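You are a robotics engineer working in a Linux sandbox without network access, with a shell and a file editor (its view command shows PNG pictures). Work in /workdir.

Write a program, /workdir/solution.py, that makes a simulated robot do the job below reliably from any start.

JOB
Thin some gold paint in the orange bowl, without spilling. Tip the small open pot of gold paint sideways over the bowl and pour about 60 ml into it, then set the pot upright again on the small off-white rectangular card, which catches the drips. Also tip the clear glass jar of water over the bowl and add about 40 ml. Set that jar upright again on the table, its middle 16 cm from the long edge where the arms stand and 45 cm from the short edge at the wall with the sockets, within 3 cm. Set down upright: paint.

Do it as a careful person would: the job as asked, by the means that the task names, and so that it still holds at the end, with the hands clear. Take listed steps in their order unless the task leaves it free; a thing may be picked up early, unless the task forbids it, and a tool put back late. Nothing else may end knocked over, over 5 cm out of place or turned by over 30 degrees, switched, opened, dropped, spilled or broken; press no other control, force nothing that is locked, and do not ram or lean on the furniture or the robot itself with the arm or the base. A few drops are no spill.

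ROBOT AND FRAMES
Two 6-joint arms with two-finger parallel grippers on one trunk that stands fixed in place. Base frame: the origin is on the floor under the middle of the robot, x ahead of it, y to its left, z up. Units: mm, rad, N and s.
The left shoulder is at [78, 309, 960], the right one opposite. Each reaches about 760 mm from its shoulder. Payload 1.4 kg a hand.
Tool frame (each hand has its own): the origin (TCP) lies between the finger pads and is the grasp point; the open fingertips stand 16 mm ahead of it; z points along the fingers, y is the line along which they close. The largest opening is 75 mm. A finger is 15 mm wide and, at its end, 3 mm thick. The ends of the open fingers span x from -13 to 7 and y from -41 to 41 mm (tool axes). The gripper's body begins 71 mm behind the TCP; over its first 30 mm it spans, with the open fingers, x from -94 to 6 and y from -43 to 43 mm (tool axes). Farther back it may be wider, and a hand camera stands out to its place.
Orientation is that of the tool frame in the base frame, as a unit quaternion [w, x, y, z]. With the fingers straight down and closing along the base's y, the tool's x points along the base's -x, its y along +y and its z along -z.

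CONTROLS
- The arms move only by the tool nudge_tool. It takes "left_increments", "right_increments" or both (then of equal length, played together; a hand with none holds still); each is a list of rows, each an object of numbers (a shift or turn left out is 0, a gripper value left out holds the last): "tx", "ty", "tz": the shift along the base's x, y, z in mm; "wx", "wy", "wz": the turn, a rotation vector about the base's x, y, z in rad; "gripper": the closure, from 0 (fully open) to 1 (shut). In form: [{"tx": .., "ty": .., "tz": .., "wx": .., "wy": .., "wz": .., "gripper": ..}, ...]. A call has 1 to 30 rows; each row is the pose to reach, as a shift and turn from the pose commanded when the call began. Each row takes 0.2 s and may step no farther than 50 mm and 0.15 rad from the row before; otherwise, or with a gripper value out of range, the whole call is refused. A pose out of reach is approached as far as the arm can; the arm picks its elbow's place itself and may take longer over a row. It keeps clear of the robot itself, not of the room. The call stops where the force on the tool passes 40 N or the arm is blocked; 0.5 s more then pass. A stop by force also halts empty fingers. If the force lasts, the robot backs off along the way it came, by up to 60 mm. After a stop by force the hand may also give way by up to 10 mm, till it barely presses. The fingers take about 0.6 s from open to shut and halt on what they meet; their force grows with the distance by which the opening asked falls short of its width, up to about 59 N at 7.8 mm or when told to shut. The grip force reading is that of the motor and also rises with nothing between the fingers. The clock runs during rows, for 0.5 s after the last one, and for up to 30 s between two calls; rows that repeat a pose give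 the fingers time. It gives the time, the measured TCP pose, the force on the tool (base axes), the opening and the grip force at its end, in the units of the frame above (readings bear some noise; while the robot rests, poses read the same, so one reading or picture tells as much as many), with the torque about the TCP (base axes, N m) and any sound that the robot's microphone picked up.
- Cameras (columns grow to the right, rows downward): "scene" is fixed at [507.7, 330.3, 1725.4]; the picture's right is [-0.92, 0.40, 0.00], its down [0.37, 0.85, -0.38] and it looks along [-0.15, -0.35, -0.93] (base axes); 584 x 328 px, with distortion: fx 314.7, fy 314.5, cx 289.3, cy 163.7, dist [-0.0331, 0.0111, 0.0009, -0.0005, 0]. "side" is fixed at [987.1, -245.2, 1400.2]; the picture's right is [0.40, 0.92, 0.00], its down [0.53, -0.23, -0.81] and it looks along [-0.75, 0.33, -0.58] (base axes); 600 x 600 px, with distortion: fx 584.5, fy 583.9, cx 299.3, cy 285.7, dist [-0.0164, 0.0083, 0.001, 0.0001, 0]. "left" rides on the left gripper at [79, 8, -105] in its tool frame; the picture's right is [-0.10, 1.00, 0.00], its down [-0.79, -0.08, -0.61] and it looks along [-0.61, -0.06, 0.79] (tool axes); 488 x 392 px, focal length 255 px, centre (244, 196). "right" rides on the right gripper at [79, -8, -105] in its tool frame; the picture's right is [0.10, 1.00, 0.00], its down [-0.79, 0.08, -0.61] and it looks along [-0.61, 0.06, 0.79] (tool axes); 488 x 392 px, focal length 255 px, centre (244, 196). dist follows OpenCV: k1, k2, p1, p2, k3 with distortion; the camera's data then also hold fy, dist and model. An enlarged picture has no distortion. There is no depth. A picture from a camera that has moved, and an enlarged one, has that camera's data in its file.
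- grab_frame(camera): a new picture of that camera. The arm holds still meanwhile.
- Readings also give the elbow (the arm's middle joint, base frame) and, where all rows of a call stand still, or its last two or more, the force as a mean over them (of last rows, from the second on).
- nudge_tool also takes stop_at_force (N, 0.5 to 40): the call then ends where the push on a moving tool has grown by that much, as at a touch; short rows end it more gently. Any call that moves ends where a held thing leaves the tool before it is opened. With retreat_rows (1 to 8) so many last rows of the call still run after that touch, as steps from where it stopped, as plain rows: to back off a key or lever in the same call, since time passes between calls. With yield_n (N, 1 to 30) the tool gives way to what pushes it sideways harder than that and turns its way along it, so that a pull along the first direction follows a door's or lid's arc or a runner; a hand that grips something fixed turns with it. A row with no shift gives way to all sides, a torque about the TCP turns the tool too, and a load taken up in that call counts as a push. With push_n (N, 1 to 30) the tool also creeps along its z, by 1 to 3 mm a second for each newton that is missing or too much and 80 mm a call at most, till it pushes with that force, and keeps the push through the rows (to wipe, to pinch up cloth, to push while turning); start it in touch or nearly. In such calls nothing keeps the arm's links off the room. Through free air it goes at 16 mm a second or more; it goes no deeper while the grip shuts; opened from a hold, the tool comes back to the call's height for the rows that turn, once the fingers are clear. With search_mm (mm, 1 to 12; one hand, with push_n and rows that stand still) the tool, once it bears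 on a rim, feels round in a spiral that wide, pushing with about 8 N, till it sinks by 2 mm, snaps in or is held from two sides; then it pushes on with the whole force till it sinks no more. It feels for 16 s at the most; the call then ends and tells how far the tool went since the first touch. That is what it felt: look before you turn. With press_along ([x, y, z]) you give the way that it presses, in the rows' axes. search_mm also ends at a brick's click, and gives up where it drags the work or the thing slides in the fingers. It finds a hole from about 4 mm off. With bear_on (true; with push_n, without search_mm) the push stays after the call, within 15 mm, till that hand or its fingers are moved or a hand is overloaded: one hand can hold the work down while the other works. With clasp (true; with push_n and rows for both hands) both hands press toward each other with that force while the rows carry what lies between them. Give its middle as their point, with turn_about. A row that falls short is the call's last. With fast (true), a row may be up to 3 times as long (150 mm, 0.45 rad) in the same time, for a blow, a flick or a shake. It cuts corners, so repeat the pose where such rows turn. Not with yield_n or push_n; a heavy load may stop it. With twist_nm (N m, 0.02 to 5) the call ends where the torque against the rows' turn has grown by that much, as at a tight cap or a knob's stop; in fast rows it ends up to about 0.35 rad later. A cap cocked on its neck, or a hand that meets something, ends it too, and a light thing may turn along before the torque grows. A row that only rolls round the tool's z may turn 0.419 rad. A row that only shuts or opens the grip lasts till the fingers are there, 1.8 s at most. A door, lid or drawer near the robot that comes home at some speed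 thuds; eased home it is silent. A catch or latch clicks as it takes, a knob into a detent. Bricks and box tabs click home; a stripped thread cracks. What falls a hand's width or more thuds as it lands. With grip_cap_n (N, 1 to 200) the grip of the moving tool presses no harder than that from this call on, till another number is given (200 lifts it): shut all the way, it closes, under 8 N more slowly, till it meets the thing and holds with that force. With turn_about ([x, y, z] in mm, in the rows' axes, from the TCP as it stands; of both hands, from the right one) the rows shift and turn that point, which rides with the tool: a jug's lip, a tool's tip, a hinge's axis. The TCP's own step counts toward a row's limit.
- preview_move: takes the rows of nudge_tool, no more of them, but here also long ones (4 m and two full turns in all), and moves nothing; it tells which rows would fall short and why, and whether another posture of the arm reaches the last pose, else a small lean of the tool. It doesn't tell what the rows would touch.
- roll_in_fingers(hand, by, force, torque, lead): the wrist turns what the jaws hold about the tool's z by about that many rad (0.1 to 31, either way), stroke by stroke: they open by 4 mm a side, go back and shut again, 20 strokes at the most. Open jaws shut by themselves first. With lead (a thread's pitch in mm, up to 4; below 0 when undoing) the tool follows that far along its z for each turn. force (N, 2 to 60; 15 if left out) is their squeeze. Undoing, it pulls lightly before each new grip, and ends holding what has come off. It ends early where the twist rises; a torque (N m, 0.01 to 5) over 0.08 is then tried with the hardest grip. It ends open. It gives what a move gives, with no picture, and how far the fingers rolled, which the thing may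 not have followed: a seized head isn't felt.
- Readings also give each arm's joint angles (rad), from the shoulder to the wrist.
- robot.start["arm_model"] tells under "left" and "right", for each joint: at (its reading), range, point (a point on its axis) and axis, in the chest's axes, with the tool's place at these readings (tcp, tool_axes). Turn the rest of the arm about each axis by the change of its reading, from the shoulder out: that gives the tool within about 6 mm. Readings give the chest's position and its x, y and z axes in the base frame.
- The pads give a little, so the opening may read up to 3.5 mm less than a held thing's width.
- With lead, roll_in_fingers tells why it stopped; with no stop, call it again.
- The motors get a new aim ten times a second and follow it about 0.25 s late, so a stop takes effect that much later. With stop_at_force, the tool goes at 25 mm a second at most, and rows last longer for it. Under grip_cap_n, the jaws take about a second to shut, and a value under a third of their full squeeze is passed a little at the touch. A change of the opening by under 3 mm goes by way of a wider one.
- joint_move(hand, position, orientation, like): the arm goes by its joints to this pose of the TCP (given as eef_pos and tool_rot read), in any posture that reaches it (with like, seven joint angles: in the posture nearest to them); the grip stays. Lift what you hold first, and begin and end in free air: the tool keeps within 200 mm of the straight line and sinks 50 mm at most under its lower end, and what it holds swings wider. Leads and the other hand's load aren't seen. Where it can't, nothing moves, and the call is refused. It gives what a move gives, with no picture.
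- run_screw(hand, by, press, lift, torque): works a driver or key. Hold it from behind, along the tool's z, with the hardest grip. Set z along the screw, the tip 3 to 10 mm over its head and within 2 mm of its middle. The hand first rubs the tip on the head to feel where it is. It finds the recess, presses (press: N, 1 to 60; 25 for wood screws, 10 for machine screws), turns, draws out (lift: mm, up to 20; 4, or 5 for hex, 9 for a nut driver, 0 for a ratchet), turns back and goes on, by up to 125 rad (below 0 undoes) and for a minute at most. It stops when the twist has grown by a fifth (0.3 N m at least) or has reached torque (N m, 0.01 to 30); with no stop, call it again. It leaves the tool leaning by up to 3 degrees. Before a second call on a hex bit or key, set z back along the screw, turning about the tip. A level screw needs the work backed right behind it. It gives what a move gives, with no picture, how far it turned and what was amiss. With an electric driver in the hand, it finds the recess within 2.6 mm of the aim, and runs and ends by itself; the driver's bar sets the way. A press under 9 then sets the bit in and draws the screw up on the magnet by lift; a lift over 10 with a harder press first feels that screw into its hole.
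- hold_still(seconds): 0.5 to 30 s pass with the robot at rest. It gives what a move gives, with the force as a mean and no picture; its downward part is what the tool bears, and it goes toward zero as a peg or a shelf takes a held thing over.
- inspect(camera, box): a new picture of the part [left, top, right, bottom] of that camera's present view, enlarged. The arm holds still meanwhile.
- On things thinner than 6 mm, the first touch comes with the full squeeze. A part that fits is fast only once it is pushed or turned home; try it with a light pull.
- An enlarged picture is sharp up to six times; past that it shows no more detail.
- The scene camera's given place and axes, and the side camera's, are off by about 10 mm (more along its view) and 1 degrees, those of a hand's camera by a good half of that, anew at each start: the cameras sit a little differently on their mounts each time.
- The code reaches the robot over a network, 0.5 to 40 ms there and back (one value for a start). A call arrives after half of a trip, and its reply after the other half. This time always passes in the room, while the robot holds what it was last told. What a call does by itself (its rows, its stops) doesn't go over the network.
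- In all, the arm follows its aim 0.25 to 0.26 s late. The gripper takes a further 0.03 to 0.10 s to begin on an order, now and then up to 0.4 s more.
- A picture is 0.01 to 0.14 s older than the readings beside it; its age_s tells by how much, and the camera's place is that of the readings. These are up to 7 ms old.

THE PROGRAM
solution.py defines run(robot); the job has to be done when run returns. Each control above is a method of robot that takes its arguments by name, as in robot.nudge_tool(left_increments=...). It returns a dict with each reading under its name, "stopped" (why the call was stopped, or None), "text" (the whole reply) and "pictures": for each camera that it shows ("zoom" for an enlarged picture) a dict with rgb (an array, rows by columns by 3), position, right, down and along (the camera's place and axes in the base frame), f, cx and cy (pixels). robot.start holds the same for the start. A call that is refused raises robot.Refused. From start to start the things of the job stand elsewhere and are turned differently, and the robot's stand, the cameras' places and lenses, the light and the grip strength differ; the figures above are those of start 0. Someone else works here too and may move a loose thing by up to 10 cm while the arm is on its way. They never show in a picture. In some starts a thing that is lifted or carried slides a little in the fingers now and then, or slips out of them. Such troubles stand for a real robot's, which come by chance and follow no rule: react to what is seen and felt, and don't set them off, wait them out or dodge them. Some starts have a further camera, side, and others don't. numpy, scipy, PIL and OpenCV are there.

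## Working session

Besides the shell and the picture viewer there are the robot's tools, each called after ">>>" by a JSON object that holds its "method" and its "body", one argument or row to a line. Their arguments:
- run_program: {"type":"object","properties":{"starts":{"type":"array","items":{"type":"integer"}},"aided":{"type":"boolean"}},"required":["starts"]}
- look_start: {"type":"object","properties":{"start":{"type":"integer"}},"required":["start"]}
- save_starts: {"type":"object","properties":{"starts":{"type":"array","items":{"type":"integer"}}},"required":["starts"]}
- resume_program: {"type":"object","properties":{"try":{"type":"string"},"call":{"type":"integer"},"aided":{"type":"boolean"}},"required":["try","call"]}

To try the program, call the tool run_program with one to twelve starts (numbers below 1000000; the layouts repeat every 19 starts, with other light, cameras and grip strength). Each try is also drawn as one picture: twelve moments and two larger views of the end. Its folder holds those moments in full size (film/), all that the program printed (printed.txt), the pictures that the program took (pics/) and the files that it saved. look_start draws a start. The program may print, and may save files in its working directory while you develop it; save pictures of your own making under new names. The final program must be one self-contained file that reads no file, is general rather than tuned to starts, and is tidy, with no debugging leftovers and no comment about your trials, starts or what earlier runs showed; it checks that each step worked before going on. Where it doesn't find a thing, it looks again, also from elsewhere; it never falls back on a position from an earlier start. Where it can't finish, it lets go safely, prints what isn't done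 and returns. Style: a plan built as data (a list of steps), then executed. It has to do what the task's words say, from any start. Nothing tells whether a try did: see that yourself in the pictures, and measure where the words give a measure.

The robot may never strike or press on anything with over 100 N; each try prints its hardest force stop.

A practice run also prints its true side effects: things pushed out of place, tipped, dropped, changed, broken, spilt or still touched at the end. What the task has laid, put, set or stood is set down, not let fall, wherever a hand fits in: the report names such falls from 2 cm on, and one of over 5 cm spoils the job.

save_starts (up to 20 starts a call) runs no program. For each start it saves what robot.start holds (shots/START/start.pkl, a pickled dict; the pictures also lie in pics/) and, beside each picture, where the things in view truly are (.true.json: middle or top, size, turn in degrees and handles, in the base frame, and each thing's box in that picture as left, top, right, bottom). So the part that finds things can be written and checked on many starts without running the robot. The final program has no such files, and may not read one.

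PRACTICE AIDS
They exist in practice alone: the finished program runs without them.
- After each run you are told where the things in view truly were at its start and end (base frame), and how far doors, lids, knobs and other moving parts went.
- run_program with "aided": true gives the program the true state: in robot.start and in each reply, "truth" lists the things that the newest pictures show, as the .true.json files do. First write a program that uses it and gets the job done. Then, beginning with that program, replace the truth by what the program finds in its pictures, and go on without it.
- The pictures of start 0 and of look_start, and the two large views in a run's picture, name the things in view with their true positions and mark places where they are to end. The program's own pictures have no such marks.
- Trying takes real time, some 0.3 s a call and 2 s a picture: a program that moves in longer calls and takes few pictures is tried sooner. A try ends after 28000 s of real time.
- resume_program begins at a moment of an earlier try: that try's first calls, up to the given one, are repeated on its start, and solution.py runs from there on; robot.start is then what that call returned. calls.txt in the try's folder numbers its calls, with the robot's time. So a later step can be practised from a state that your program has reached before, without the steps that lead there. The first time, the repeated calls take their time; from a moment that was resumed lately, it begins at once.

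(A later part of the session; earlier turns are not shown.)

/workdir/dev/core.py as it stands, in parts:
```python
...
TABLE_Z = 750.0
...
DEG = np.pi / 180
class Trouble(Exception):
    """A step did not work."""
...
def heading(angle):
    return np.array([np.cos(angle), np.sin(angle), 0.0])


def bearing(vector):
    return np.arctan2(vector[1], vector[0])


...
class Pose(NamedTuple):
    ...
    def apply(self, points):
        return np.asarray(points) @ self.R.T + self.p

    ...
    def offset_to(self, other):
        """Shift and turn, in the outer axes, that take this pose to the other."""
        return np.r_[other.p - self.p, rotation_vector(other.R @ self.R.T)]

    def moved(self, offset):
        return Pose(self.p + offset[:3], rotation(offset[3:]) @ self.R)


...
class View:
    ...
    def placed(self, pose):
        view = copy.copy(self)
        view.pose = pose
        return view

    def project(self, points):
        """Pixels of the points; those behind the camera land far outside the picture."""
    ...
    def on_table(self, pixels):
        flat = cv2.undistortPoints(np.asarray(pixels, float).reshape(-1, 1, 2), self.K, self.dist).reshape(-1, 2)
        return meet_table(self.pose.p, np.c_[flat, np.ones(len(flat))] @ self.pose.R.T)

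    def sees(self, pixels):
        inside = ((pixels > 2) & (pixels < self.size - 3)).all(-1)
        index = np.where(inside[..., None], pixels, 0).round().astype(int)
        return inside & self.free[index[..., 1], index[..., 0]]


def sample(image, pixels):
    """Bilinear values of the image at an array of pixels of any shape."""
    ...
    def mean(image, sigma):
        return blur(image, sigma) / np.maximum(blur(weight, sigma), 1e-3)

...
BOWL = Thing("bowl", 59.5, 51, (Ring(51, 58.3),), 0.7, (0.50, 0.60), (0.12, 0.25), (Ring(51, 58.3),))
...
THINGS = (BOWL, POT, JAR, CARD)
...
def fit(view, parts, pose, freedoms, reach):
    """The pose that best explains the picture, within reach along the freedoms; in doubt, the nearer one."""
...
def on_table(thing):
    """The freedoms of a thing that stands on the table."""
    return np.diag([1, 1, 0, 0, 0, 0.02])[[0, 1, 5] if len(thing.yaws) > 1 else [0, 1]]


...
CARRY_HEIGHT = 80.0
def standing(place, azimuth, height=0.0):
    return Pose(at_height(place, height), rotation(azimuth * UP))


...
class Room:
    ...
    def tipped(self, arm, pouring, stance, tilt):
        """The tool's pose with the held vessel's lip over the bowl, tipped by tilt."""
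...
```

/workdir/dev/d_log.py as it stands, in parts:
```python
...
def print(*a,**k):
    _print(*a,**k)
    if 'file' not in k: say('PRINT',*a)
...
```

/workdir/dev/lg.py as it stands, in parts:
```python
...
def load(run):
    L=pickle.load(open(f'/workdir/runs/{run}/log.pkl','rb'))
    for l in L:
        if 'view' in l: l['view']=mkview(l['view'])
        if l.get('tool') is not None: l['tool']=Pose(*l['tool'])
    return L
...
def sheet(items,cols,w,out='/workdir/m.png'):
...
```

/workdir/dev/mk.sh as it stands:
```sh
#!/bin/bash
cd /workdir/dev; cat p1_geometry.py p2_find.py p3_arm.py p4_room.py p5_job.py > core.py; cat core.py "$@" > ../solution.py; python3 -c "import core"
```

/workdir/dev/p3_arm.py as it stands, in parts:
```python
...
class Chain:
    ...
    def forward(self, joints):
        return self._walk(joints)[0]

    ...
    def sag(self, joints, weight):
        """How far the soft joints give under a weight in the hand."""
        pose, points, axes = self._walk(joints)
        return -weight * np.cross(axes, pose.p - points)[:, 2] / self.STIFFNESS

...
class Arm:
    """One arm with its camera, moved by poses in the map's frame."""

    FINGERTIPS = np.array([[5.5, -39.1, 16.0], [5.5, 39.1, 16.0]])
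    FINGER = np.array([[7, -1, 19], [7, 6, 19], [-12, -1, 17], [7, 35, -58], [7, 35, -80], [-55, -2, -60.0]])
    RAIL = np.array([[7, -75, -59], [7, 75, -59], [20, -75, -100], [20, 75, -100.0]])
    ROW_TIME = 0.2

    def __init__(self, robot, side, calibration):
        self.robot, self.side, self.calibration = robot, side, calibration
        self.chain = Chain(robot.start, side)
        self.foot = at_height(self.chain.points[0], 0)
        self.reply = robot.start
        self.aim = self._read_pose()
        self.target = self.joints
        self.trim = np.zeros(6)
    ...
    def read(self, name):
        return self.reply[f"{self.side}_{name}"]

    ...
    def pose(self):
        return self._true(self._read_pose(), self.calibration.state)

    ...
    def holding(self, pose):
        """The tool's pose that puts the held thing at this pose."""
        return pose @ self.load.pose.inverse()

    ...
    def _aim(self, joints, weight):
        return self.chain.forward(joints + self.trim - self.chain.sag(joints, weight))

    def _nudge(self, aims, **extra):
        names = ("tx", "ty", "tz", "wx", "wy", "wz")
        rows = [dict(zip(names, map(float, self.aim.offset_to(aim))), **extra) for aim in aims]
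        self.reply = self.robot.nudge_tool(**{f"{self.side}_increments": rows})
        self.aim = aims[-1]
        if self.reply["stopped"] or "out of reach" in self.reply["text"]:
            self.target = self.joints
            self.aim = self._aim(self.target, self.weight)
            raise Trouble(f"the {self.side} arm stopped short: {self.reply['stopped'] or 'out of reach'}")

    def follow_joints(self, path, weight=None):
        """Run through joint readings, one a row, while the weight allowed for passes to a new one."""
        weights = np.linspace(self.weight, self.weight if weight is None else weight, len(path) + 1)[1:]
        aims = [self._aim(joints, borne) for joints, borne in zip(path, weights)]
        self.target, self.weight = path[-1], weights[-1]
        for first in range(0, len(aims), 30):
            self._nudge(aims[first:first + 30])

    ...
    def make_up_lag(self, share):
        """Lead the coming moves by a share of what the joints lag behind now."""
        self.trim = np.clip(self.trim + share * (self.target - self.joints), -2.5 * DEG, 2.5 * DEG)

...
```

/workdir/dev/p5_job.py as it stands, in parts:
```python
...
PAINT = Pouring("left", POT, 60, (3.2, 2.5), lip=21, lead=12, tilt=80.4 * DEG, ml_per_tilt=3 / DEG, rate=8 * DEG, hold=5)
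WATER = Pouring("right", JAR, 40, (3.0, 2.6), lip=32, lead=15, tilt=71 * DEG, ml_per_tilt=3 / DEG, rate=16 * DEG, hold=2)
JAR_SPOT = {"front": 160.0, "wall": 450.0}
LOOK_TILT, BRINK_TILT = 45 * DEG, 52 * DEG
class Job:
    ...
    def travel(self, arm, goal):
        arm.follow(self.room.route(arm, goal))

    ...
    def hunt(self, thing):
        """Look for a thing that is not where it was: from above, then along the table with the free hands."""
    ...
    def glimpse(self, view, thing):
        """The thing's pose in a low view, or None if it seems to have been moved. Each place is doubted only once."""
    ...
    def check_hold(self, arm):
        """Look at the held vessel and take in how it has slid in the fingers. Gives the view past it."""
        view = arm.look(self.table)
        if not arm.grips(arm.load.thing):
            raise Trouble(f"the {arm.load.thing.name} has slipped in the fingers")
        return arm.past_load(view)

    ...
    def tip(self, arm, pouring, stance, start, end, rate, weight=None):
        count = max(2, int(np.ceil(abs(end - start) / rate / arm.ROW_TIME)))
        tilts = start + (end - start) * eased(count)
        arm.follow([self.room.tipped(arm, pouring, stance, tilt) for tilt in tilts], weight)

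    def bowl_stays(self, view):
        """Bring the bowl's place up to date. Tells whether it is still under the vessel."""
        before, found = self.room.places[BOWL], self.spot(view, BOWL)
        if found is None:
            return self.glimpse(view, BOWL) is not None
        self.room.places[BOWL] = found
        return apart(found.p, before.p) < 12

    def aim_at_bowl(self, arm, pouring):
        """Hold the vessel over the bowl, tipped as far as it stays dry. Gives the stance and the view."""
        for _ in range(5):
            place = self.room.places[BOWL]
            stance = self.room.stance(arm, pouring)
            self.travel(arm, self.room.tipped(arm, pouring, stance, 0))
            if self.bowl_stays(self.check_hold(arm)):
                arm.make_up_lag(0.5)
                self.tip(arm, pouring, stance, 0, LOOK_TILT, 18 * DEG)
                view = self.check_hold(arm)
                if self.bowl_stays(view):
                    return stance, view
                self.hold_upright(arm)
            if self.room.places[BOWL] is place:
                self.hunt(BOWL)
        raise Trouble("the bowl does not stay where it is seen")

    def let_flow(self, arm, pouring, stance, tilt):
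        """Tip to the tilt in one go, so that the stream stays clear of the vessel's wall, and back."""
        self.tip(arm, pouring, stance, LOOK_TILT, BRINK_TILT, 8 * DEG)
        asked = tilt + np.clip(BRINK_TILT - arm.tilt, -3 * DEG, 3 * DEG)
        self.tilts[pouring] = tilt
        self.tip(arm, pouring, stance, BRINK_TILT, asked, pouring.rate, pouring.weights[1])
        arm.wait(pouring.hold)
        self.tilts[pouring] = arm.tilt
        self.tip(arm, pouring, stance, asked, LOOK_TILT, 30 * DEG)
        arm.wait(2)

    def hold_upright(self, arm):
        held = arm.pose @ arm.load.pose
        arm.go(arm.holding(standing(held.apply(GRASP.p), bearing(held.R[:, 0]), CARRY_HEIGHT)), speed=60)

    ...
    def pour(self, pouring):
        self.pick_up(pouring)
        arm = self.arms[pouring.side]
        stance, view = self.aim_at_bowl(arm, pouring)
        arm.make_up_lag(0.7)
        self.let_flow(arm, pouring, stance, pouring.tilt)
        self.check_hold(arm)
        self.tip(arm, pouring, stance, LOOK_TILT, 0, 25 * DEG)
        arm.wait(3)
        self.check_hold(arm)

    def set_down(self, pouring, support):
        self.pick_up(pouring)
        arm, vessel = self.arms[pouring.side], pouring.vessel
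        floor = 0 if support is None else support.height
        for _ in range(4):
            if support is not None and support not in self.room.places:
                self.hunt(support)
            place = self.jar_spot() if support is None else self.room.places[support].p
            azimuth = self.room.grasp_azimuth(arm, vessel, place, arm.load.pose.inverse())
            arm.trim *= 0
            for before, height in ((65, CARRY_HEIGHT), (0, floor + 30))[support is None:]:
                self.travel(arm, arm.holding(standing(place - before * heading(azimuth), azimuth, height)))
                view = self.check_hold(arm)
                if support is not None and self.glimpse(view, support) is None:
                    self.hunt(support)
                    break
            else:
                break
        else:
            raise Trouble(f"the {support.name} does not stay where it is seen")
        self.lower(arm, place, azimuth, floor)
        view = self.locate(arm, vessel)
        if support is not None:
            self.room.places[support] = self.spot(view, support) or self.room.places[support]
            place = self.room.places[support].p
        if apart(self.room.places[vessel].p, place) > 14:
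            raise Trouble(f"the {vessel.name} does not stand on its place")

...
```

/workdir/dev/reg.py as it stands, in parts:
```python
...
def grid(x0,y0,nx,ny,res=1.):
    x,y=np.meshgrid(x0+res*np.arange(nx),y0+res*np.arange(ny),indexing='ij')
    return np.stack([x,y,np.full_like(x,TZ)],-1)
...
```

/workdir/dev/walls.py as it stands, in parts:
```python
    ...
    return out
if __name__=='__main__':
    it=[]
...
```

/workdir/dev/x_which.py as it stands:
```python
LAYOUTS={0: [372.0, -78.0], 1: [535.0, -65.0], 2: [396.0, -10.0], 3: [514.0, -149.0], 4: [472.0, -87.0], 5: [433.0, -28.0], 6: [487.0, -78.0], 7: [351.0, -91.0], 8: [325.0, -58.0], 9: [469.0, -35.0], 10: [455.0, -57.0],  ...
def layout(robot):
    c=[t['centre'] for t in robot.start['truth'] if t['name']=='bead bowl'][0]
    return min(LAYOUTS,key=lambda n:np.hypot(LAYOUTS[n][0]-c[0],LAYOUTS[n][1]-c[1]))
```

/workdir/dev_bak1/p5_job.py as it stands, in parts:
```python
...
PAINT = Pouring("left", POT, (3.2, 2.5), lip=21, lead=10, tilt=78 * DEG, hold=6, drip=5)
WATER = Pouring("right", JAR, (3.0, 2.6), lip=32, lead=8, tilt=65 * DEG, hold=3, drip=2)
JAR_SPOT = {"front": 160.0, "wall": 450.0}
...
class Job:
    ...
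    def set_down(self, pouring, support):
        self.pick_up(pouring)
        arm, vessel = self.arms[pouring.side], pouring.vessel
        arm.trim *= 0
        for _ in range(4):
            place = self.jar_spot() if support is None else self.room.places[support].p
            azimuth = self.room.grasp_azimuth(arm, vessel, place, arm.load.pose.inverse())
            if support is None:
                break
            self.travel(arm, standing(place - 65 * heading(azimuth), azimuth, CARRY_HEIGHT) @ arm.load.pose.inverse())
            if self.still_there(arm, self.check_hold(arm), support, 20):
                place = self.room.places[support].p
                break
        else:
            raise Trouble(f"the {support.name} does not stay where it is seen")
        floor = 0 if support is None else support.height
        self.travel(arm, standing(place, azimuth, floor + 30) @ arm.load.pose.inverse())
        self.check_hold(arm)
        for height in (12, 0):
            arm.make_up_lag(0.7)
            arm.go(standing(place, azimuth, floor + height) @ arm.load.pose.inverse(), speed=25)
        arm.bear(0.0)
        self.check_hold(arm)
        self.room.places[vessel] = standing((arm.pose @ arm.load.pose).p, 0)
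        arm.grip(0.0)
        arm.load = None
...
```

```bash
cd /workdir && grep -rhoE "(out of reach|fell short|falls short|stopped in row)[^\"]{0,220}" runs/*/log.txt runs/*/printed.txt 2>/dev/null | sed -E 's/[0-9]+/N/g' | sort | uniq -c | sort -rn | head -12 | cut -c1-330; python3 - <<'E'
import pickle,numpy as np,glob
np.set_printoptions(precision=2,suppress=True,linewidth=200)
for r in ['011_start38','010_start0','010_start7','011_start50']:
    M=pickle.load(open(f'/workdir/runs/{r}/moves.pkl','rb'))
    for s in ('left','right'):
        e=np.array([m['got']-m['path'][-1]-m['trim'] for m in M if m['side']==s and not m['held']])
        if len(e): print(r,s,len(e),np.degrees(e.mean(0)),np.degrees(e.std(0)))
E
```

```text
      2 stopped in row N (left hand): the held thing left the tool; the commanded pose is now the measured one.
      1 stopped in row N (left hand): the held thing left the tool; the commanded pose is now the measured one 
      1 stopped in row N (left hand): the held thing left the tool; the commanded pose is now the measured one
      1 out of reach, approached as far as the arm can: row N (row N: the arm would meet the robot's body; short by N.N mm and N.N rad)
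011_start38 left 10 [-0.04 -0.26  0.18  0.1  -0.05 -0.08] [0.15 0.53 0.56 0.37 0.14 0.13]
011_start38 right 14 [ 0.07 -0.12  0.06 -0.04  0.13  0.11] [0.22 0.52 0.45 0.29 0.26 0.34]
010_start0 left 15 [ 0.03 -0.15  0.12  0.15 -0.04  0.03] [0.16 0.43 0.29 0.3  0.21 0.11]
010_start0 right 19 [-0.03 -0.01  0.05  0.15  0.09 -0.12] [0.21 0.55 0.36 0.32 0.27 0.22]
010_start7 left 14 [ 0.18 -0.11  0.17  0.14  0.21  0.07] [0.3  0.6  0.44 0.49 0.23 0.3 ]
010_start7 right 8 [-0.15  0.09  0.02  0.02 -0.1  -0.17] [0.35 0.53 0.54 0.28 0.41 0.36]
011_start50 left 9 [ 0.03  0.09 -0.21  0.4  -0.06 -0.13] [0.27 0.64 0.35 0.44 0.16 0.36]
011_start50 right 4 [0.21 0.07 0.01 0.1  0.18 0.29] [0.28 0.39 0.22 0.25 0.28 0.33]
```

```bash
cd /workdir && grep -E "look |POURED|HUNT" runs/011_start38/log.txt | cut -c1-150; cat dev/t_level.py
```

```text
 176   7.6 look 1 find_wall 1 False gap 75.3
 185  43.3 look 2 find_wall 2 True gap 75.3
 192  47.2 look 3 find_wall 3 True gap 75.3
 206  58.3 look 4 find_bowl>locate>look_down 1 False gap 75.3
 218  63.3 look 5 pick_up>locate>look_down 2 True gap 75.3
 235  68.6 look 6 pick_up 3 True gap 75.3
 242  72.2 look 7 pick_up 4 True gap 75.3
 249  75.3 look 8 pick_up 5 True gap 75.3
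 260  80.2 look 9 pick_up>check_hold 6 True gap 58.8 ves [505.   69.1 792.7] 0.0 [([506.0, 75.0, 793.0], 0)]
 275  85.3 look 10 pick_up>check_hold 7 True gap 58.8 ves [500.9  71.7 862.6] 1.2 [([502.0, 77.0, 864.0], 1)]
 288  90.9 look 11 pour>pour>aim_at_bowl>check_hold 8 True gap 58.8 ves [377.9 -69.8 872.5] 0.7 [([378.0, -67.0, 874.0], 1)]
 288  90.9 HUNT bowl
 431 135.9 look 13 pour>pour>aim_at_bowl>check_hold 9 True gap 58.8 ves [376.1 -69.6 877.6] 0.2 [([377.0, -66.0, 879.0], 0)]
 443 141.5 look 14 pour>pour>aim_at_bowl>check_hold 10 True gap 58.8 ves [386.  -55.6 865.9] 43.5 [([386.0, -53.0, 866.0], 44)]
 494 159.7   POURED paint pot asked 80.4 got 80.4
 496 159.7 look 15 pour>pour>check_hold 11 True gap 58.6 ves [388.5 -54.8 858.5] 46.2 [([388.0, -53.0, 859.0], 47)]
 521 166.8 look 16 pour>pour>check_hold 12 True gap 58.6 ves [379.1 -75.2 866.3] 1.5 [([379.0, -72.0, 868.0], 2)]
 548 174.5 look 17 set_down>check_hold 13 True gap 58.6 ves [472.4 265.9 882.3] 0.9 [([471.0, 273.0, 885.0], 1)]
 565 179.8 look 18 set_down>check_hold 14 True gap 58.6 ves [533.3 262.  830.4] 0.2 [([533.0, 270.0, 831.0], 0)]
 568 179.8 HUNT card
 678 219.1 look 20 set_down>check_hold 15 True gap 58.6 ves [471.4 269.2 879.5] 0.1 [([471.0, 277.0, 882.0], 0)]
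 692 224.6 look 21 set_down>check_hold 16 True gap 58.6 ves [531.9 264.2 831.1] 0.2 [([531.0, 272.0, 832.0], 0)]
 723 240.4 look 22 set_down>locate>look_down 17 True gap 74.8
 751 257.2 look 23 find_bowl>locate>look_down 4 True gap 75.3
 759 261.5 look 24 pick_up>locate>look_down 5 True gap 75.3
 770 269.0 look 25 pick_up 6 True gap 75.3
 776 272.8 look 26 pick_up 7 True gap 75.3
 782 276.5 look 27 pick_up 8 True gap 75.3
 790 281.7 look 28 pick_up>check_hold 9 True gap 70.4 ves [ 370.8 -270.4  795.3] 0.0 [([372.0, -269.0, 795.0], 0)]
 800 286.7 look 29 pick_up>check_hold 10 True gap 70.4 ves [ 367.1 -270.9  868.5] 1.7 [([369.0, -268.0, 869.0], 2)]
 808 291.5 look 30 pour>pour>aim_at_bowl>check_hold 11 True gap 70.4 ves [ 371.2 -100.8  871.6] 1.2 [([372.0, -97.0, 872.0], 1)]
 819 296.4 look 31 pour>pour>aim_at_bowl>check_hold 12 True gap 70.4 ves [ 374.9 -120.   870.2] 43.4 [([376.0, -116.0, 870.0], 43)]
 881 309.9   POURED water jar asked 71.0 got 70.4
 884 309.9 look 36 pour>pour>check_hold 13 True gap 70.1 ves [ 381.1 -118.2  869.2] 45.9 [([382.0, -114.0, 869.0], 46)]
 903 317.7 look 37 pour>pour>check_hold 14 True gap 70.1 ves [ 377.8 -100.1  873.2] 1.5 [([378.0, -97.0, 874.0], 1)]
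 913 323.4 look 38 set_down>check_hold 15 True gap 70.1 ves [ 479.1 -280.4  830.6] 0.2 [([481.0, -278.0, 831.0], 0)]
 931 337.2 look 39 set_down>locate>look_down 16 True gap 75.1
 937 342.1 look 40 find_bowl>locate>look_down 17 True gap 75.1
from lg import *
import glob,os,json,sys
np.set_printoptions(precision=2,suppress=True,linewidth=220)
def pairs(table,v):
    f=table.locate(v,True)
    if f is None: return None
    v=v.placed(f[0]); places,spots=table._matches(v,4); ok=np.linalg.norm(v.on_table(spots)-places,axis=1)<2.0
    return v,places[ok],spots[ok]
def level(eye,P):
    def fix(pl,x):
        rays=(pl-eye)@rotation([x[0],x[1],0]).T; return eye+rays*(TABLE_Z-eye[2])/rays[:,2:]
    def mis(x): return np.concatenate([(v.placed(v.pose.moved(x[2+6*k:8+6*k])).on_table(s)-fix(pl,x))[:,:2].ravel() for k,(v,pl,s) in enumerate(P)]+[x[:2]/0.02])
    r=least_squares(mis,np.zeros(2+6*len(P)),loss='soft_l1',f_scale=0.5,x_scale=[0.005]*2+([1]*3+[0.005]*3)*len(P)); return r.x[:2],lambda pl:fix(pl,r.x)
for run in sorted(glob.glob('../runs/009_*')+glob.glob('../runs/010_*'))[int(sys.argv[1])::2]:
    run=os.path.basename(run); L=load(run); s=int(run.split('start')[1]); top=L[0]['view']; table=TableMap(top); eye=top.pose.p
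    S=pickle.load(open(f'../shots/{s}/start.pkl','rb'))
    st=[pairs(table,View(S['pictures'][k])) for k in ('left','right')]; wl=[pairs(table,l['view']) for l in L[1:4]]; far=[pairs(table,l['view']) for l in L if l['tag'].endswith('look_down')][:8]
    T={t['name']:np.array(t.get('centre',t.get('top')),float) for t in json.load(open(f'../shots/{s}/pics/000_scene.true.json'))['things']}
    M=np.array([L[1]['places'][k][0] for k in ('bowl','paint pot','water jar','card')]); Tr=np.array([T[k] for k in ('bead bowl','poster paint jar','rinsing jar','cardboard gift tag')])
    print(run,'eye',eye.round(),end=' ')
    for nm,P in (('start',st),('park',wl[:1]),('wall',wl),('far',far),('st+wall',st+wl)):
        P=[p for p in P if p]; 
        if P: x,fix=level(eye,P); print(nm,len(P),x/DEG,end=' ')
    print('off',(M-Tr)[:,:2].mean(0).round(),'->',(fix(M)-Tr)[:,:2].mean(0).round(),'y-scale%',(100*np.polyfit(Tr[:,1],(M-Tr)[:,1],1)[0]).round(1),'->',(100*np.polyfit(Tr[:,1],(fix(M)-Tr)[:,1],1)[0]).round(1),flush=True)
```

```bash
cd /workdir/dev && python3 - <<'E'
from lg import *
L=load('011_start38')
sheet([(i,L[i]['view'].rgb.copy()) for i in (14,15,16,23,31,36,29,37,40)],3,488)
E
```

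```text
(no output)
```

View /workdir/m.png

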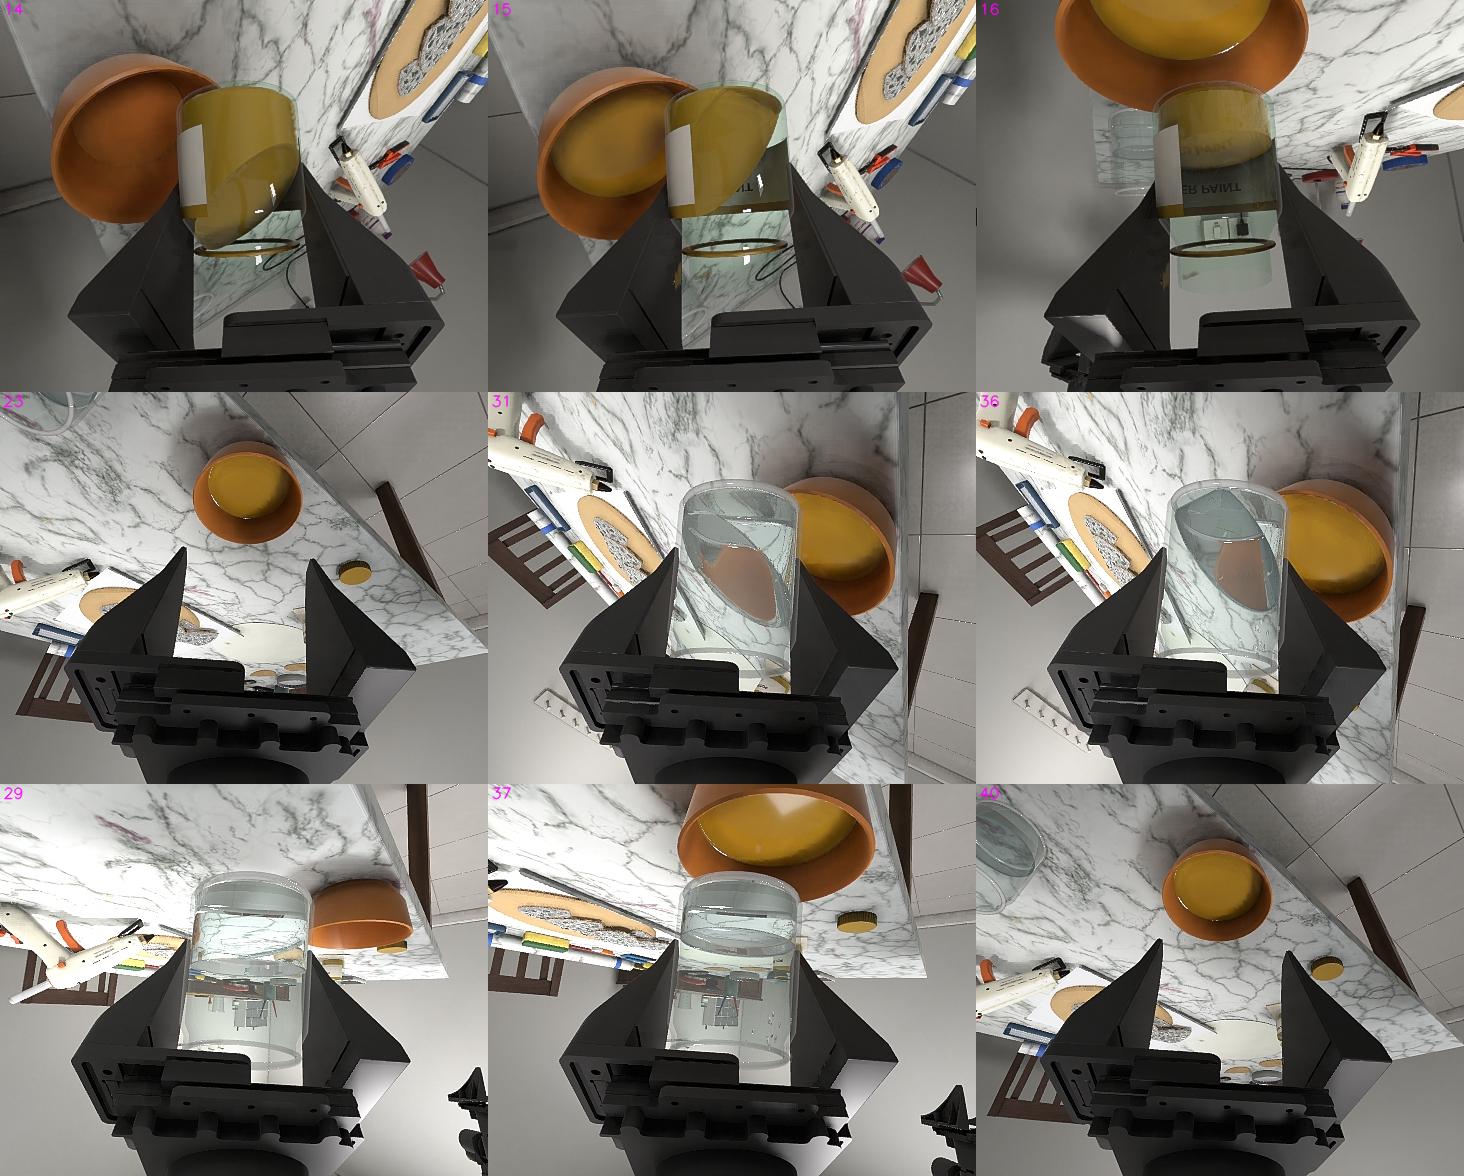

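```bash
cd /workdir/dev && python3 - <<'E'
from lg import *
items=[]
for r in ('011_start38','011_start45','011_start50','011_start40','011_start47','011_start51','010_start0','010_start7'):
    L=load(r)
    c=[i for i,l in enumerate(L) if l['tag'].startswith('pour') and l['side']=='left' and l['tag'].endswith('pour>check_hold')]
    if c: items.append((f'{r} {c[0]}',L[c[0]]['view'].rgb[40:340,30:460].copy()))
sheet(items,4,430)
E
cat ../runs/011_start38/printed.txt | head
```

```text
Done.
```

View /workdir/m.png

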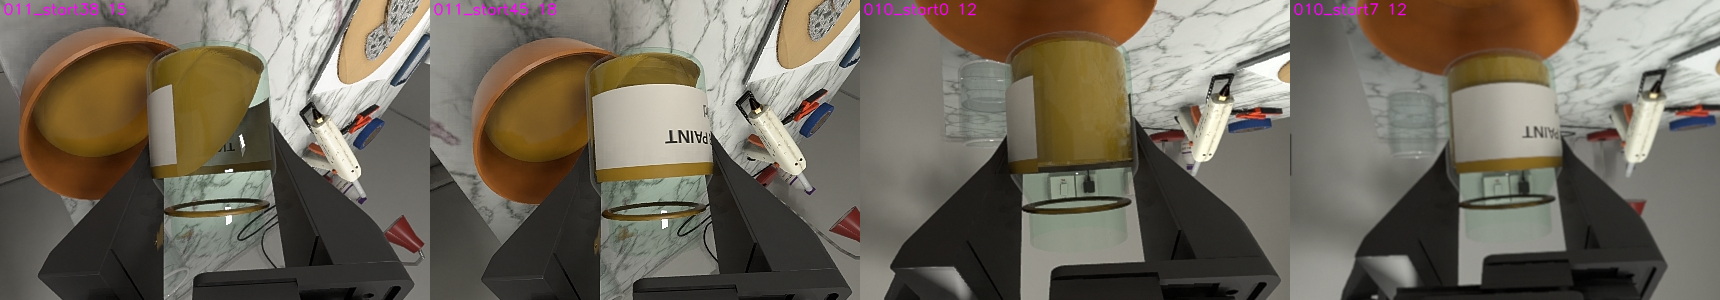

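```bash
cd /workdir/dev && cat > t_vol.py <<'E'
from lg import *
import sys,glob,os
import matplotlib; matplotlib.use('Agg'); import matplotlib.pyplot as plt
def hidden_load(l,v):
    if l['load'] is None: return v
    th=[t for t in THINGS if t.name==l['load'][0]][0]
    hull=(l['tool']@Pose(*l['load'][1])).apply(th.hull(2))
    m=np.zeros(v.free.shape,np.uint8); cv2.fillConvexPoly(m,cv2.convexHull(v.project(hull).round().astype(np.int32)),1)
    v=v.placed(v.pose); v.free=v.free&(m==0); return v
H=np.arange(3,45,0.25)
def profile(v,pose):
    r=np.interp(H,[5,16.5,23,51],[38.5,43.5,46,56])
    ang=bearing(pose.p-v.pose.p)+np.linspace(-1,1,41)*60*DEG
    pts=pose.p+np.stack([r[:,None]*np.cos(ang),r[:,None]*np.sin(ang),H[:,None]+0*ang],-1)
    ray=v.pose.p-pts; cross=pts+ray*((TABLE_Z+51-pts[...,2])/ray[...,2])[...,None]
    px=v.project(pts); ok=v.sees(px)&(np.linalg.norm((cross-pose.p)[...,:2],axis=-1)<55)
    sh=np.log(sample(v.rgb.astype(np.float32),px)+6)
    return sh,ok,sample(v.rgb,px)
if __name__=='__main__':
    items=[]; fig,ax=plt.subplots(2,2,figsize=(14,8))
    for run in sys.argv[1:]:
        L=load(run)
        for i,l in enumerate(L):
            if l.get('tool') is None or 'bowl' not in l['places']: continue
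            t=None if l['load'] is None else np.arccos((l['tool']@Pose(*l['load'][1])).R[2,2])/DEG
            if not((t or 0)>35 or l['tag'].startswith('find_bowl')): continue
            v=hidden_load(l,l['view']); s=fit(v,BOWL.parts,Pose(*l['places']['bowl']),on_table(BOWL),12)
            sh,ok,rgb=profile(v,s.pose)
            c=sh[...,0]-sh[...,1]; cols=ok[(H>10)&(H<32)].all(0)
            if cols.sum()<3: continue
            k=0 if t else 1
            ax[k,0].plot(H,np.median(c[:,cols],1),label=f'{run[4:]} {i}'); ax[k,1].plot(H,np.median((sh[...,1]-sh[...,2])[:,cols],1))
            items.append((f'{run[9:]} {i}',cv2.resize((rgb*(0.4+0.6*ok[...,None])).astype(np.uint8)[::-1],(123,168))))
    for a in ax[:,0]: a.legend(fontsize=6); a.grid()
    plt.tight_layout(); plt.savefig('/workdir/m2.png',dpi=80); sheet(items,12,123)
    a=cv2.imread('/workdir/m.png'); b=cv2.imread('/workdir/m2.png'); b=cv2.resize(b,(a.shape[1],b.shape[0]*a.shape[1]//b.shape[1])); cv2.imwrite('/workdir/m.png',np.vstack([a,b]))
E
python3 t_vol.py 011_start38 011_start45 010_start0 010_start7
```

```text
Traceback (most recent call last):
  File "/workdir/dev/t_vol.py", line 3, in <module>
    import matplotlib; matplotlib.use('Agg'); import matplotlib.pyplot as plt
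    ^^^^^^^^^^^^^^^^^
ModuleNotFoundError: No module named 'matplotlib'
```

View /workdir/m.png

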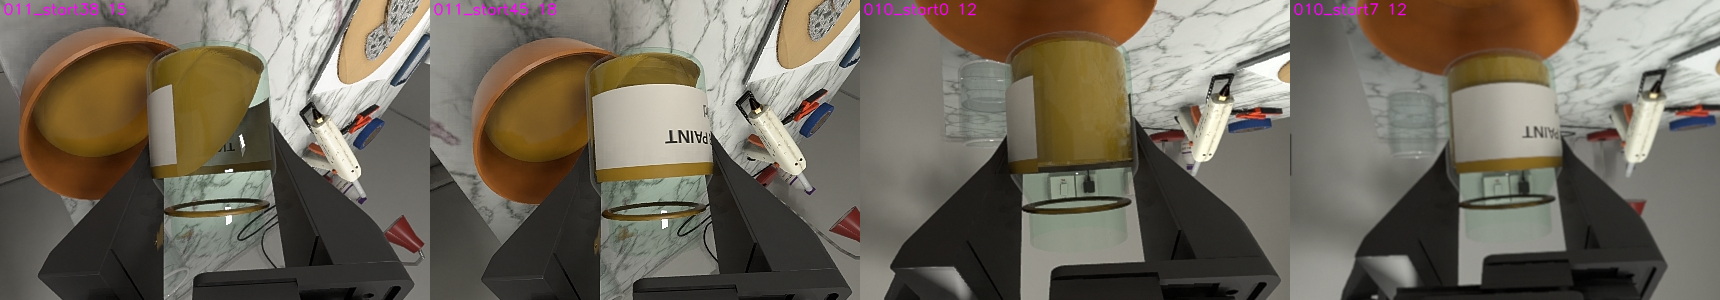

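```bash
cd /workdir/dev && cp -r /workdir/dev/p*.py /workdir/dev_bak1/ && python3 - <<'E'
import re
s=open('p3_arm.py').read()
s=s.replace('''        if self.reply["stopped"] or "out of reach" in self.reply["text"]:
            self.target = self.joints
            self.aim = self._aim(self.target, self.weight)
            raise Trouble(f"the {self.side} arm stopped short: {self.reply['stopped'] or 'out of reach'}")
''','''        if "commanded pose is now the measured one" in self.reply["text"]:
            self.aim = self.chain.forward(self.joints + self.chain.sag(self.joints, self.OWN_WEIGHT))
        if self.reply["stopped"] or "out of reach" in self.reply["text"]:
            self.target = self.joints
            raise Trouble(f"the {self.side} arm stopped short: {self.reply['stopped'] or 'out of reach'}")
''')
s=s.replace('''        aims = [self._aim(joints, borne) for joints, borne in zip(path, weights)]
        self.target, self.weight = path[-1], weights[-1]
        for first in range(0, len(aims), 30):
''','''        aims = [self.aim]
        for joints, borne in zip(path, weights):
            last, step = aims[-1], aims[-1].offset_to(self._aim(joints, borne))
            count = 1 + int(max(np.linalg.norm(step[:3]) / self.ROW_SHIFT, np.linalg.norm(step[3:]) / self.ROW_TURN))
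            aims += [last.moved(step * (row + 1) / count) for row in range(count)]
        self.target, self.weight = path[-1], weights[-1]
        for first in range(1, len(aims), 30):
''')
s=s.replace('''    ROW_TIME = 0.2
''','''    ROW_TIME, ROW_SHIFT, ROW_TURN = 0.2, 47.0, 0.135
    OWN_WEIGHT = 2.4
''')
open('p3_arm.py','w').write(s)
s=open('p5_job.py').read()
s=s.replace('''            self.travel(arm, self.room.tipped(arm, pouring, stance, 0))
            if self.bowl_stays(self.check_hold(arm)):
                arm.make_up_lag(0.5)
                self.tip(arm, pouring, stance, 0, LOOK_TILT, 18 * DEG)
                view = self.check_hold(arm)
                if self.bowl_stays(view):
                    return stance, view
                self.hold_upright(arm)
''','''            self.travel(arm, self.room.tipped(arm, pouring, stance, 0))
            self.check_hold(arm)
            arm.make_up_lag(0.5)
            self.tip(arm, pouring, stance, 0, LOOK_TILT, 18 * DEG)
            view = self.check_hold(arm)
            if self.bowl_stays(view):
                return stance, view
            self.hold_upright(arm)
''')
s=s.replace("self.tip(arm, pouring, stance, asked, LOOK_TILT, 30 * DEG)","self.tip(arm, pouring, stance, asked, LOOK_TILT, 23 * DEG)")
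s=s.replace("self.tip(arm, pouring, stance, LOOK_TILT, 0, 25 * DEG)","self.tip(arm, pouring, stance, LOOK_TILT, 0, 20 * DEG)")
s=s.replace('''            for before, height in ((65, CARRY_HEIGHT), (0, floor + 30))[support is None:]:
                self.travel(arm, arm.holding(standing(place - before * heading(azimuth), azimuth, height)))
                view = self.check_hold(arm)
                if support is not None and self.glimpse(view, support) is None:
                    self.hunt(support)
                    break
            else:
                break
        else:
            raise Trouble(f"the {support.name} does not stay where it is seen")
''','''            if support is None:
                break
            self.travel(arm, arm.holding(standing(place - 65 * heading(azimuth), azimuth, CARRY_HEIGHT)))
            if self.glimpse(self.check_hold(arm), support) is not None:
                break
            self.hunt(support)
        else:
            raise Trouble(f"the {support.name} does not stay where it is seen")
        self.travel(arm, arm.holding(standing(place, azimuth, floor + 30)))
        self.check_hold(arm)
''')
s=s.replace("lip=32, lead=15","lip=32, lead=8")
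open('p5_job.py','w').write(s)
s=open('x_watch.py').read()
s=re.sub(r"VAR=\{.*\}\n","VAR={0:('table',71,8),7:('table',69,8),12:('bowl',71,30),2:('table',71,8),9:('table',74,8),13:('bowl',71,-8)}\n",s)
open('x_watch.py','w').write(s)
E
./mk.sh d_log.py x_which.py x_watch.py; python3 -c "print([n%19 for n in (57,64,69,59,66,70)])"
```

```text
[0, 7, 12, 2, 9, 13]
```

>>> {"method": "run_program", "body": {
  "starts": [57,64,69,59,66,70],
  "aided": true
}}

```text
start 57: the program ran to its end; ended at 253 s after 106 calls; force stops 0; side effects: spilled 48 ml or g; something was spilt; picture: runs/012_start57/film.png
truly, at the start (base frame, mm): poster paint jar middle [506.0, 75.0, 793.0], turned 27.0 degrees; bead bowl middle [372.0, -78.0, 775.0], turned 0.0 degrees; cardboard gift tag middle [535.0, 270.0, 751.0], turned -113.0 degrees; rinsing jar middle [373.0, -270.0, 795.0], turned -104.0 degrees; craft table front top [445.0, 20.0, 750.0], turned -90.0 degrees; lid middle [380.0, 170.0, 757.0], turned -90.0 degrees
truly, at the end (base frame, mm): poster paint jar middle [539.0, 270.0, 795.0], turned 43.0 degrees; bead bowl middle [372.0, -78.0, 775.0], turned 0.0 degrees; cardboard gift tag middle [536.0, 270.0, 751.0], turned -113.0 degrees; rinsing jar middle [487.0, -275.0, 795.0], turned -147.0 degrees; craft table front top [445.0, 20.0, 750.0], turned -90.0 degrees; lid middle [380.0, 170.0, 757.0], turned -90.0 degrees
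truly, parts that move: socket switch turns from 0 (shut) to 16 (open) degrees: 0 at the start, 0 to 0 on the way, 0 at the end; glue gun trigger turns from 0 (shut) to 16 (open) degrees: -0 at the start, -0 to -0 on the way, -0 at the end; glue gun stand turns from 0 (shut) to 135 (open) degrees: -0 at the start, -0 to -0 on the way, -0 at the end; glue gun switch slides from 0 (shut) to 9 (open) mm: -0 at the start, -0 to -0 on the way, -0 at the end
Done.

start 64: the program ran to its end; ended at 252 s after 107 calls; force stops 0; side effects: spilled 40 ml or g; something was spilt; picture: runs/012_start64/film.png
truly, at the start (base frame, mm): poster paint jar middle [512.0, -27.0, 793.0], turned 156.0 degrees; bead bowl middle [351.0, -91.0, 775.0], turned -26.0 degrees; cardboard gift tag middle [467.0, 205.0, 751.0], turned -101.0 degrees; rinsing jar middle [334.0, -357.0, 795.0], turned 54.0 degrees; craft table front top [395.0, 20.0, 750.0], turned -90.0 degrees; lid middle [330.0, 170.0, 757.0], turned -90.0 degrees; glue gun stand middle [643.0, -193.0, 766.0], turned to -0.0 degrees (shut 0.0, open 135.0); loaded glue stick middle [703.0, -287.0, 868.0], turned 124.0 degrees; glue gun middle [681.0, -254.0, 778.0], turned 124.0 degrees; glue gun trigger middle [689.0, -267.0, 794.0], turned to -0.0 degrees (shut 0.0, open 16.0)
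truly, at the end (base frame, mm): poster paint jar middle [475.0, 204.0, 795.0], turned -179.0 degrees; bead bowl middle [351.0, -91.0, 775.0], turned -26.0 degrees; cardboard gift tag middle [467.0, 205.0, 751.0], turned -101.0 degrees; rinsing jar middle [431.0, -279.0, 795.0], turned 125.0 degrees; craft table front top [395.0, 20.0, 750.0], turned -90.0 degrees; socket switch middle [602.0, -708.0, 920.0], turned to 0.0 degrees (shut 0.0, open 16.0); lid middle [330.0, 170.0, 757.0], turned -90.0 degrees
truly, parts that move: glue gun stand turns from 0 (shut) to 135 (open) degrees: -0 at the start, -0 to -0 on the way, -0 at the end; glue gun trigger turns from 0 (shut) to 16 (open) degrees: -0 at the start, -0 to -0 on the way, -0 at the end; socket switch turns from 0 (shut) to 16 (open) degrees: 0 at the start, 0 to 0 on the way, 0 at the end; glue gun switch slides from 0 (shut) to 9 (open) mm: -0 at the start, -0 to -0 on the way, -0 at the end
Done.

start 69: the program ran to its end; ended at 361 s after 151 calls; force stops 0; side effects: none; picture: runs/012_start69/film.png
truly, at the start (base frame, mm): poster paint jar middle [497.0, 146.0, 793.0], turned 43.0 degrees; bead bowl middle [499.0, 17.0, 775.0], turned 103.0 degrees; cardboard gift tag middle [388.0, 380.0, 751.0], turned -124.0 degrees; rinsing jar middle [359.0, -168.0, 795.0], turned -95.0 degrees; craft table front top [395.0, 120.0, 750.0], turned -90.0 degrees; lid middle [330.0, 270.0, 757.0], turned -90.0 degrees
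truly, at the end (base frame, mm): poster paint jar middle [384.0, 375.0, 795.0], turned 149.0 degrees; bead bowl middle [499.0, 17.0, 775.0], turned 103.0 degrees; cardboard gift tag middle [388.0, 380.0, 751.0], turned -124.0 degrees; rinsing jar middle [435.0, -184.0, 795.0], turned -129.0 degrees; craft table front top [395.0, 120.0, 750.0], turned -90.0 degrees; lid middle [330.0, 270.0, 757.0], turned -90.0 degrees; socket switch middle [602.0, -608.0, 920.0], turned to 0.0 degrees (shut 0.0, open 16.0); glue gun plug middle [690.0, -607.0, 920.0], turned 180.0 degrees
truly, parts that move: socket switch turns from 0 (shut) to 16 (open) degrees: 0 at the start, 0 to 0 on the way, 0 at the end; glue gun stand turns from 0 (shut) to 135 (open) degrees: -0 at the start, -0 to -0 on the way, -0 at the end; glue gun trigger turns from 0 (shut) to 16 (open) degrees: -0 at the start, -0 to -0 on the way, -0 at the end; glue gun switch slides from 0 (shut) to 9 (open) mm: -0 at the start, -0 to -0 on the way, -0 at the end
Trouble in the step 'set the water jar on its spot': the water jar does not stand on its place.
Done.

start 59: the program ran to its end; ended at 251 s after 106 calls; force stops 0; side effects: spilled 51 ml or g; something was spilt; picture: runs/012_start59/film.png
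truly, at the start (base frame, mm): poster paint jar middle [446.0, 144.0, 793.0], turned 173.0 degrees; bead bowl middle [396.0, -10.0, 775.0], turned -107.0 degrees; cardboard gift tag middle [401.0, 359.0, 751.0], turned 43.0 degrees; rinsing jar middle [309.0, -177.0, 795.0], turned 24.0 degrees; craft table front top [395.0, 70.0, 750.0], turned -90.0 degrees; lid middle [330.0, 220.0, 757.0], turned -90.0 degrees; glue gun stand middle [643.0, -143.0, 766.0], turned to -0.0 degrees (shut 0.0, open 135.0); loaded glue stick middle [703.0, -237.0, 868.0], turned 124.0 degrees; glue gun middle [681.0, -204.0, 778.0], turned 124.0 degrees; glue gun trigger middle [689.0, -217.0, 794.0], turned to -0.0 degrees (shut 0.0, open 16.0)
truly, at the end (base frame, mm): poster paint jar middle [400.0, 358.0, 795.0], turned -125.0 degrees; bead bowl middle [396.0, -10.0, 775.0], turned -107.0 degrees; cardboard gift tag middle [401.0, 359.0, 751.0], turned 43.0 degrees; rinsing jar middle [430.0, -238.0, 795.0], turned -17.0 degrees; craft table front top [395.0, 70.0, 750.0], turned -90.0 degrees; socket switch middle [602.0, -658.0, 920.0], turned to 0.0 degrees (shut 0.0, open 16.0); lid middle [330.0, 220.0, 757.0], turned -90.0 degrees
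truly, parts that move: glue gun stand turns from 0 (shut) to 135 (open) degrees: -0 at the start, -0 to -0 on the way, -0 at the end; glue gun trigger turns from 0 (shut) to 16 (open) degrees: -0 at the start, -0 to -0 on the way, -0 at the end; socket switch turns from 0 (shut) to 16 (open) degrees: 0 at the start, 0 to 0 on the way, 0 at the end; glue gun switch slides from 0 (shut) to 9 (open) mm: -0 at the start, -0 to -0 on the way, -0 at the end
Done.

start 66: the program ran to its end; ended at 279 s after 120 calls; force stops 0; side effects: spilled 63 ml or g; something was spilt; picture: runs/012_start66/film.png
truly, at the start (base frame, mm): poster paint jar middle [614.0, 76.0, 793.0], turned 120.0 degrees; bead bowl middle [469.0, -35.0, 775.0], turned -104.0 degrees; cardboard gift tag middle [573.0, 246.0, 751.0], turned 39.0 degrees; rinsing jar middle [450.0, -288.0, 795.0], turned -113.0 degrees; craft table front top [495.0, 70.0, 750.0], turned -90.0 degrees; lid middle [430.0, 220.0, 757.0], turned -90.0 degrees
truly, at the end (base frame, mm): poster paint jar middle [574.0, 246.0, 795.0], turned 136.0 degrees; bead bowl middle [469.0, -35.0, 775.0], turned -104.0 degrees; cardboard gift tag middle [573.0, 246.0, 751.0], turned 39.0 degrees; rinsing jar middle [532.0, -223.0, 795.0], turned -104.0 degrees; craft table front top [495.0, 70.0, 750.0], turned -90.0 degrees; lid middle [430.0, 220.0, 757.0], turned -90.0 degrees
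truly, parts that move: socket switch turns from 0 (shut) to 16 (open) degrees: 0 at the start, 0 to 0 on the way, 0 at the end; glue gun trigger turns from 0 (shut) to 16 (open) degrees: -0 at the start, -0 to -0 on the way, -0 at the end; glue gun stand turns from 0 (shut) to 135 (open) degrees: -0 at the start, -0 to -0 on the way, -0 at the end
Trouble in the step 'pick up the water jar': the water jar seems to have been moved.
Done.

start 70: the program ran to its end; ended at 327 s after 138 calls; force stops 0; side effects: none; picture: runs/012_start70/film.png
truly, at the start (base frame, mm): poster paint jar middle [393.0, 129.0, 793.0], turned 62.0 degrees; bead bowl middle [421.0, -65.0, 775.0], turned 15.0 degrees; cardboard gift tag middle [527.0, 241.0, 751.0], turned 175.0 degrees; rinsing jar middle [356.0, -243.0, 795.0], turned 65.0 degrees; craft table front top [445.0, 70.0, 750.0], turned -90.0 degrees; lid middle [380.0, 220.0, 757.0], turned -90.0 degrees
truly, at the end (base frame, mm): poster paint jar middle [534.0, 240.0, 795.0], turned 98.0 degrees; bead bowl middle [421.0, -65.0, 775.0], turned 15.0 degrees; cardboard gift tag middle [527.0, 241.0, 751.0], turned 175.0 degrees; rinsing jar middle [481.0, -235.0, 795.0], turned 25.0 degrees; craft table front top [445.0, 70.0, 750.0], turned -90.0 degrees; lid middle [380.0, 220.0, 757.0], turned -90.0 degrees; socket switch middle [652.0, -658.0, 920.0], turned to 0.0 degrees (shut 0.0, open 16.0)
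truly, parts that move: socket switch turns from 0 (shut) to 16 (open) degrees: 0 at the start, 0 to 0 on the way, 0 at the end; glue gun trigger turns from 0 (shut) to 16 (open) degrees: -0 at the start, -0 to -0 on the way, -0 at the end; glue gun stand turns from 0 (shut) to 135 (open) degrees: -0 at the start, -0 to -0 on the way, -0 at the end; glue gun switch slides from 0 (shut) to 9 (open) mm: -0 at the start, -0 to -0 on the way, -0 at the end
Trouble in the step 'pick up the water jar': the right arm stopped short: stopped in row 8 (right hand): the held thing left the tool; the commanded pose is now the measured one.
Done.
```

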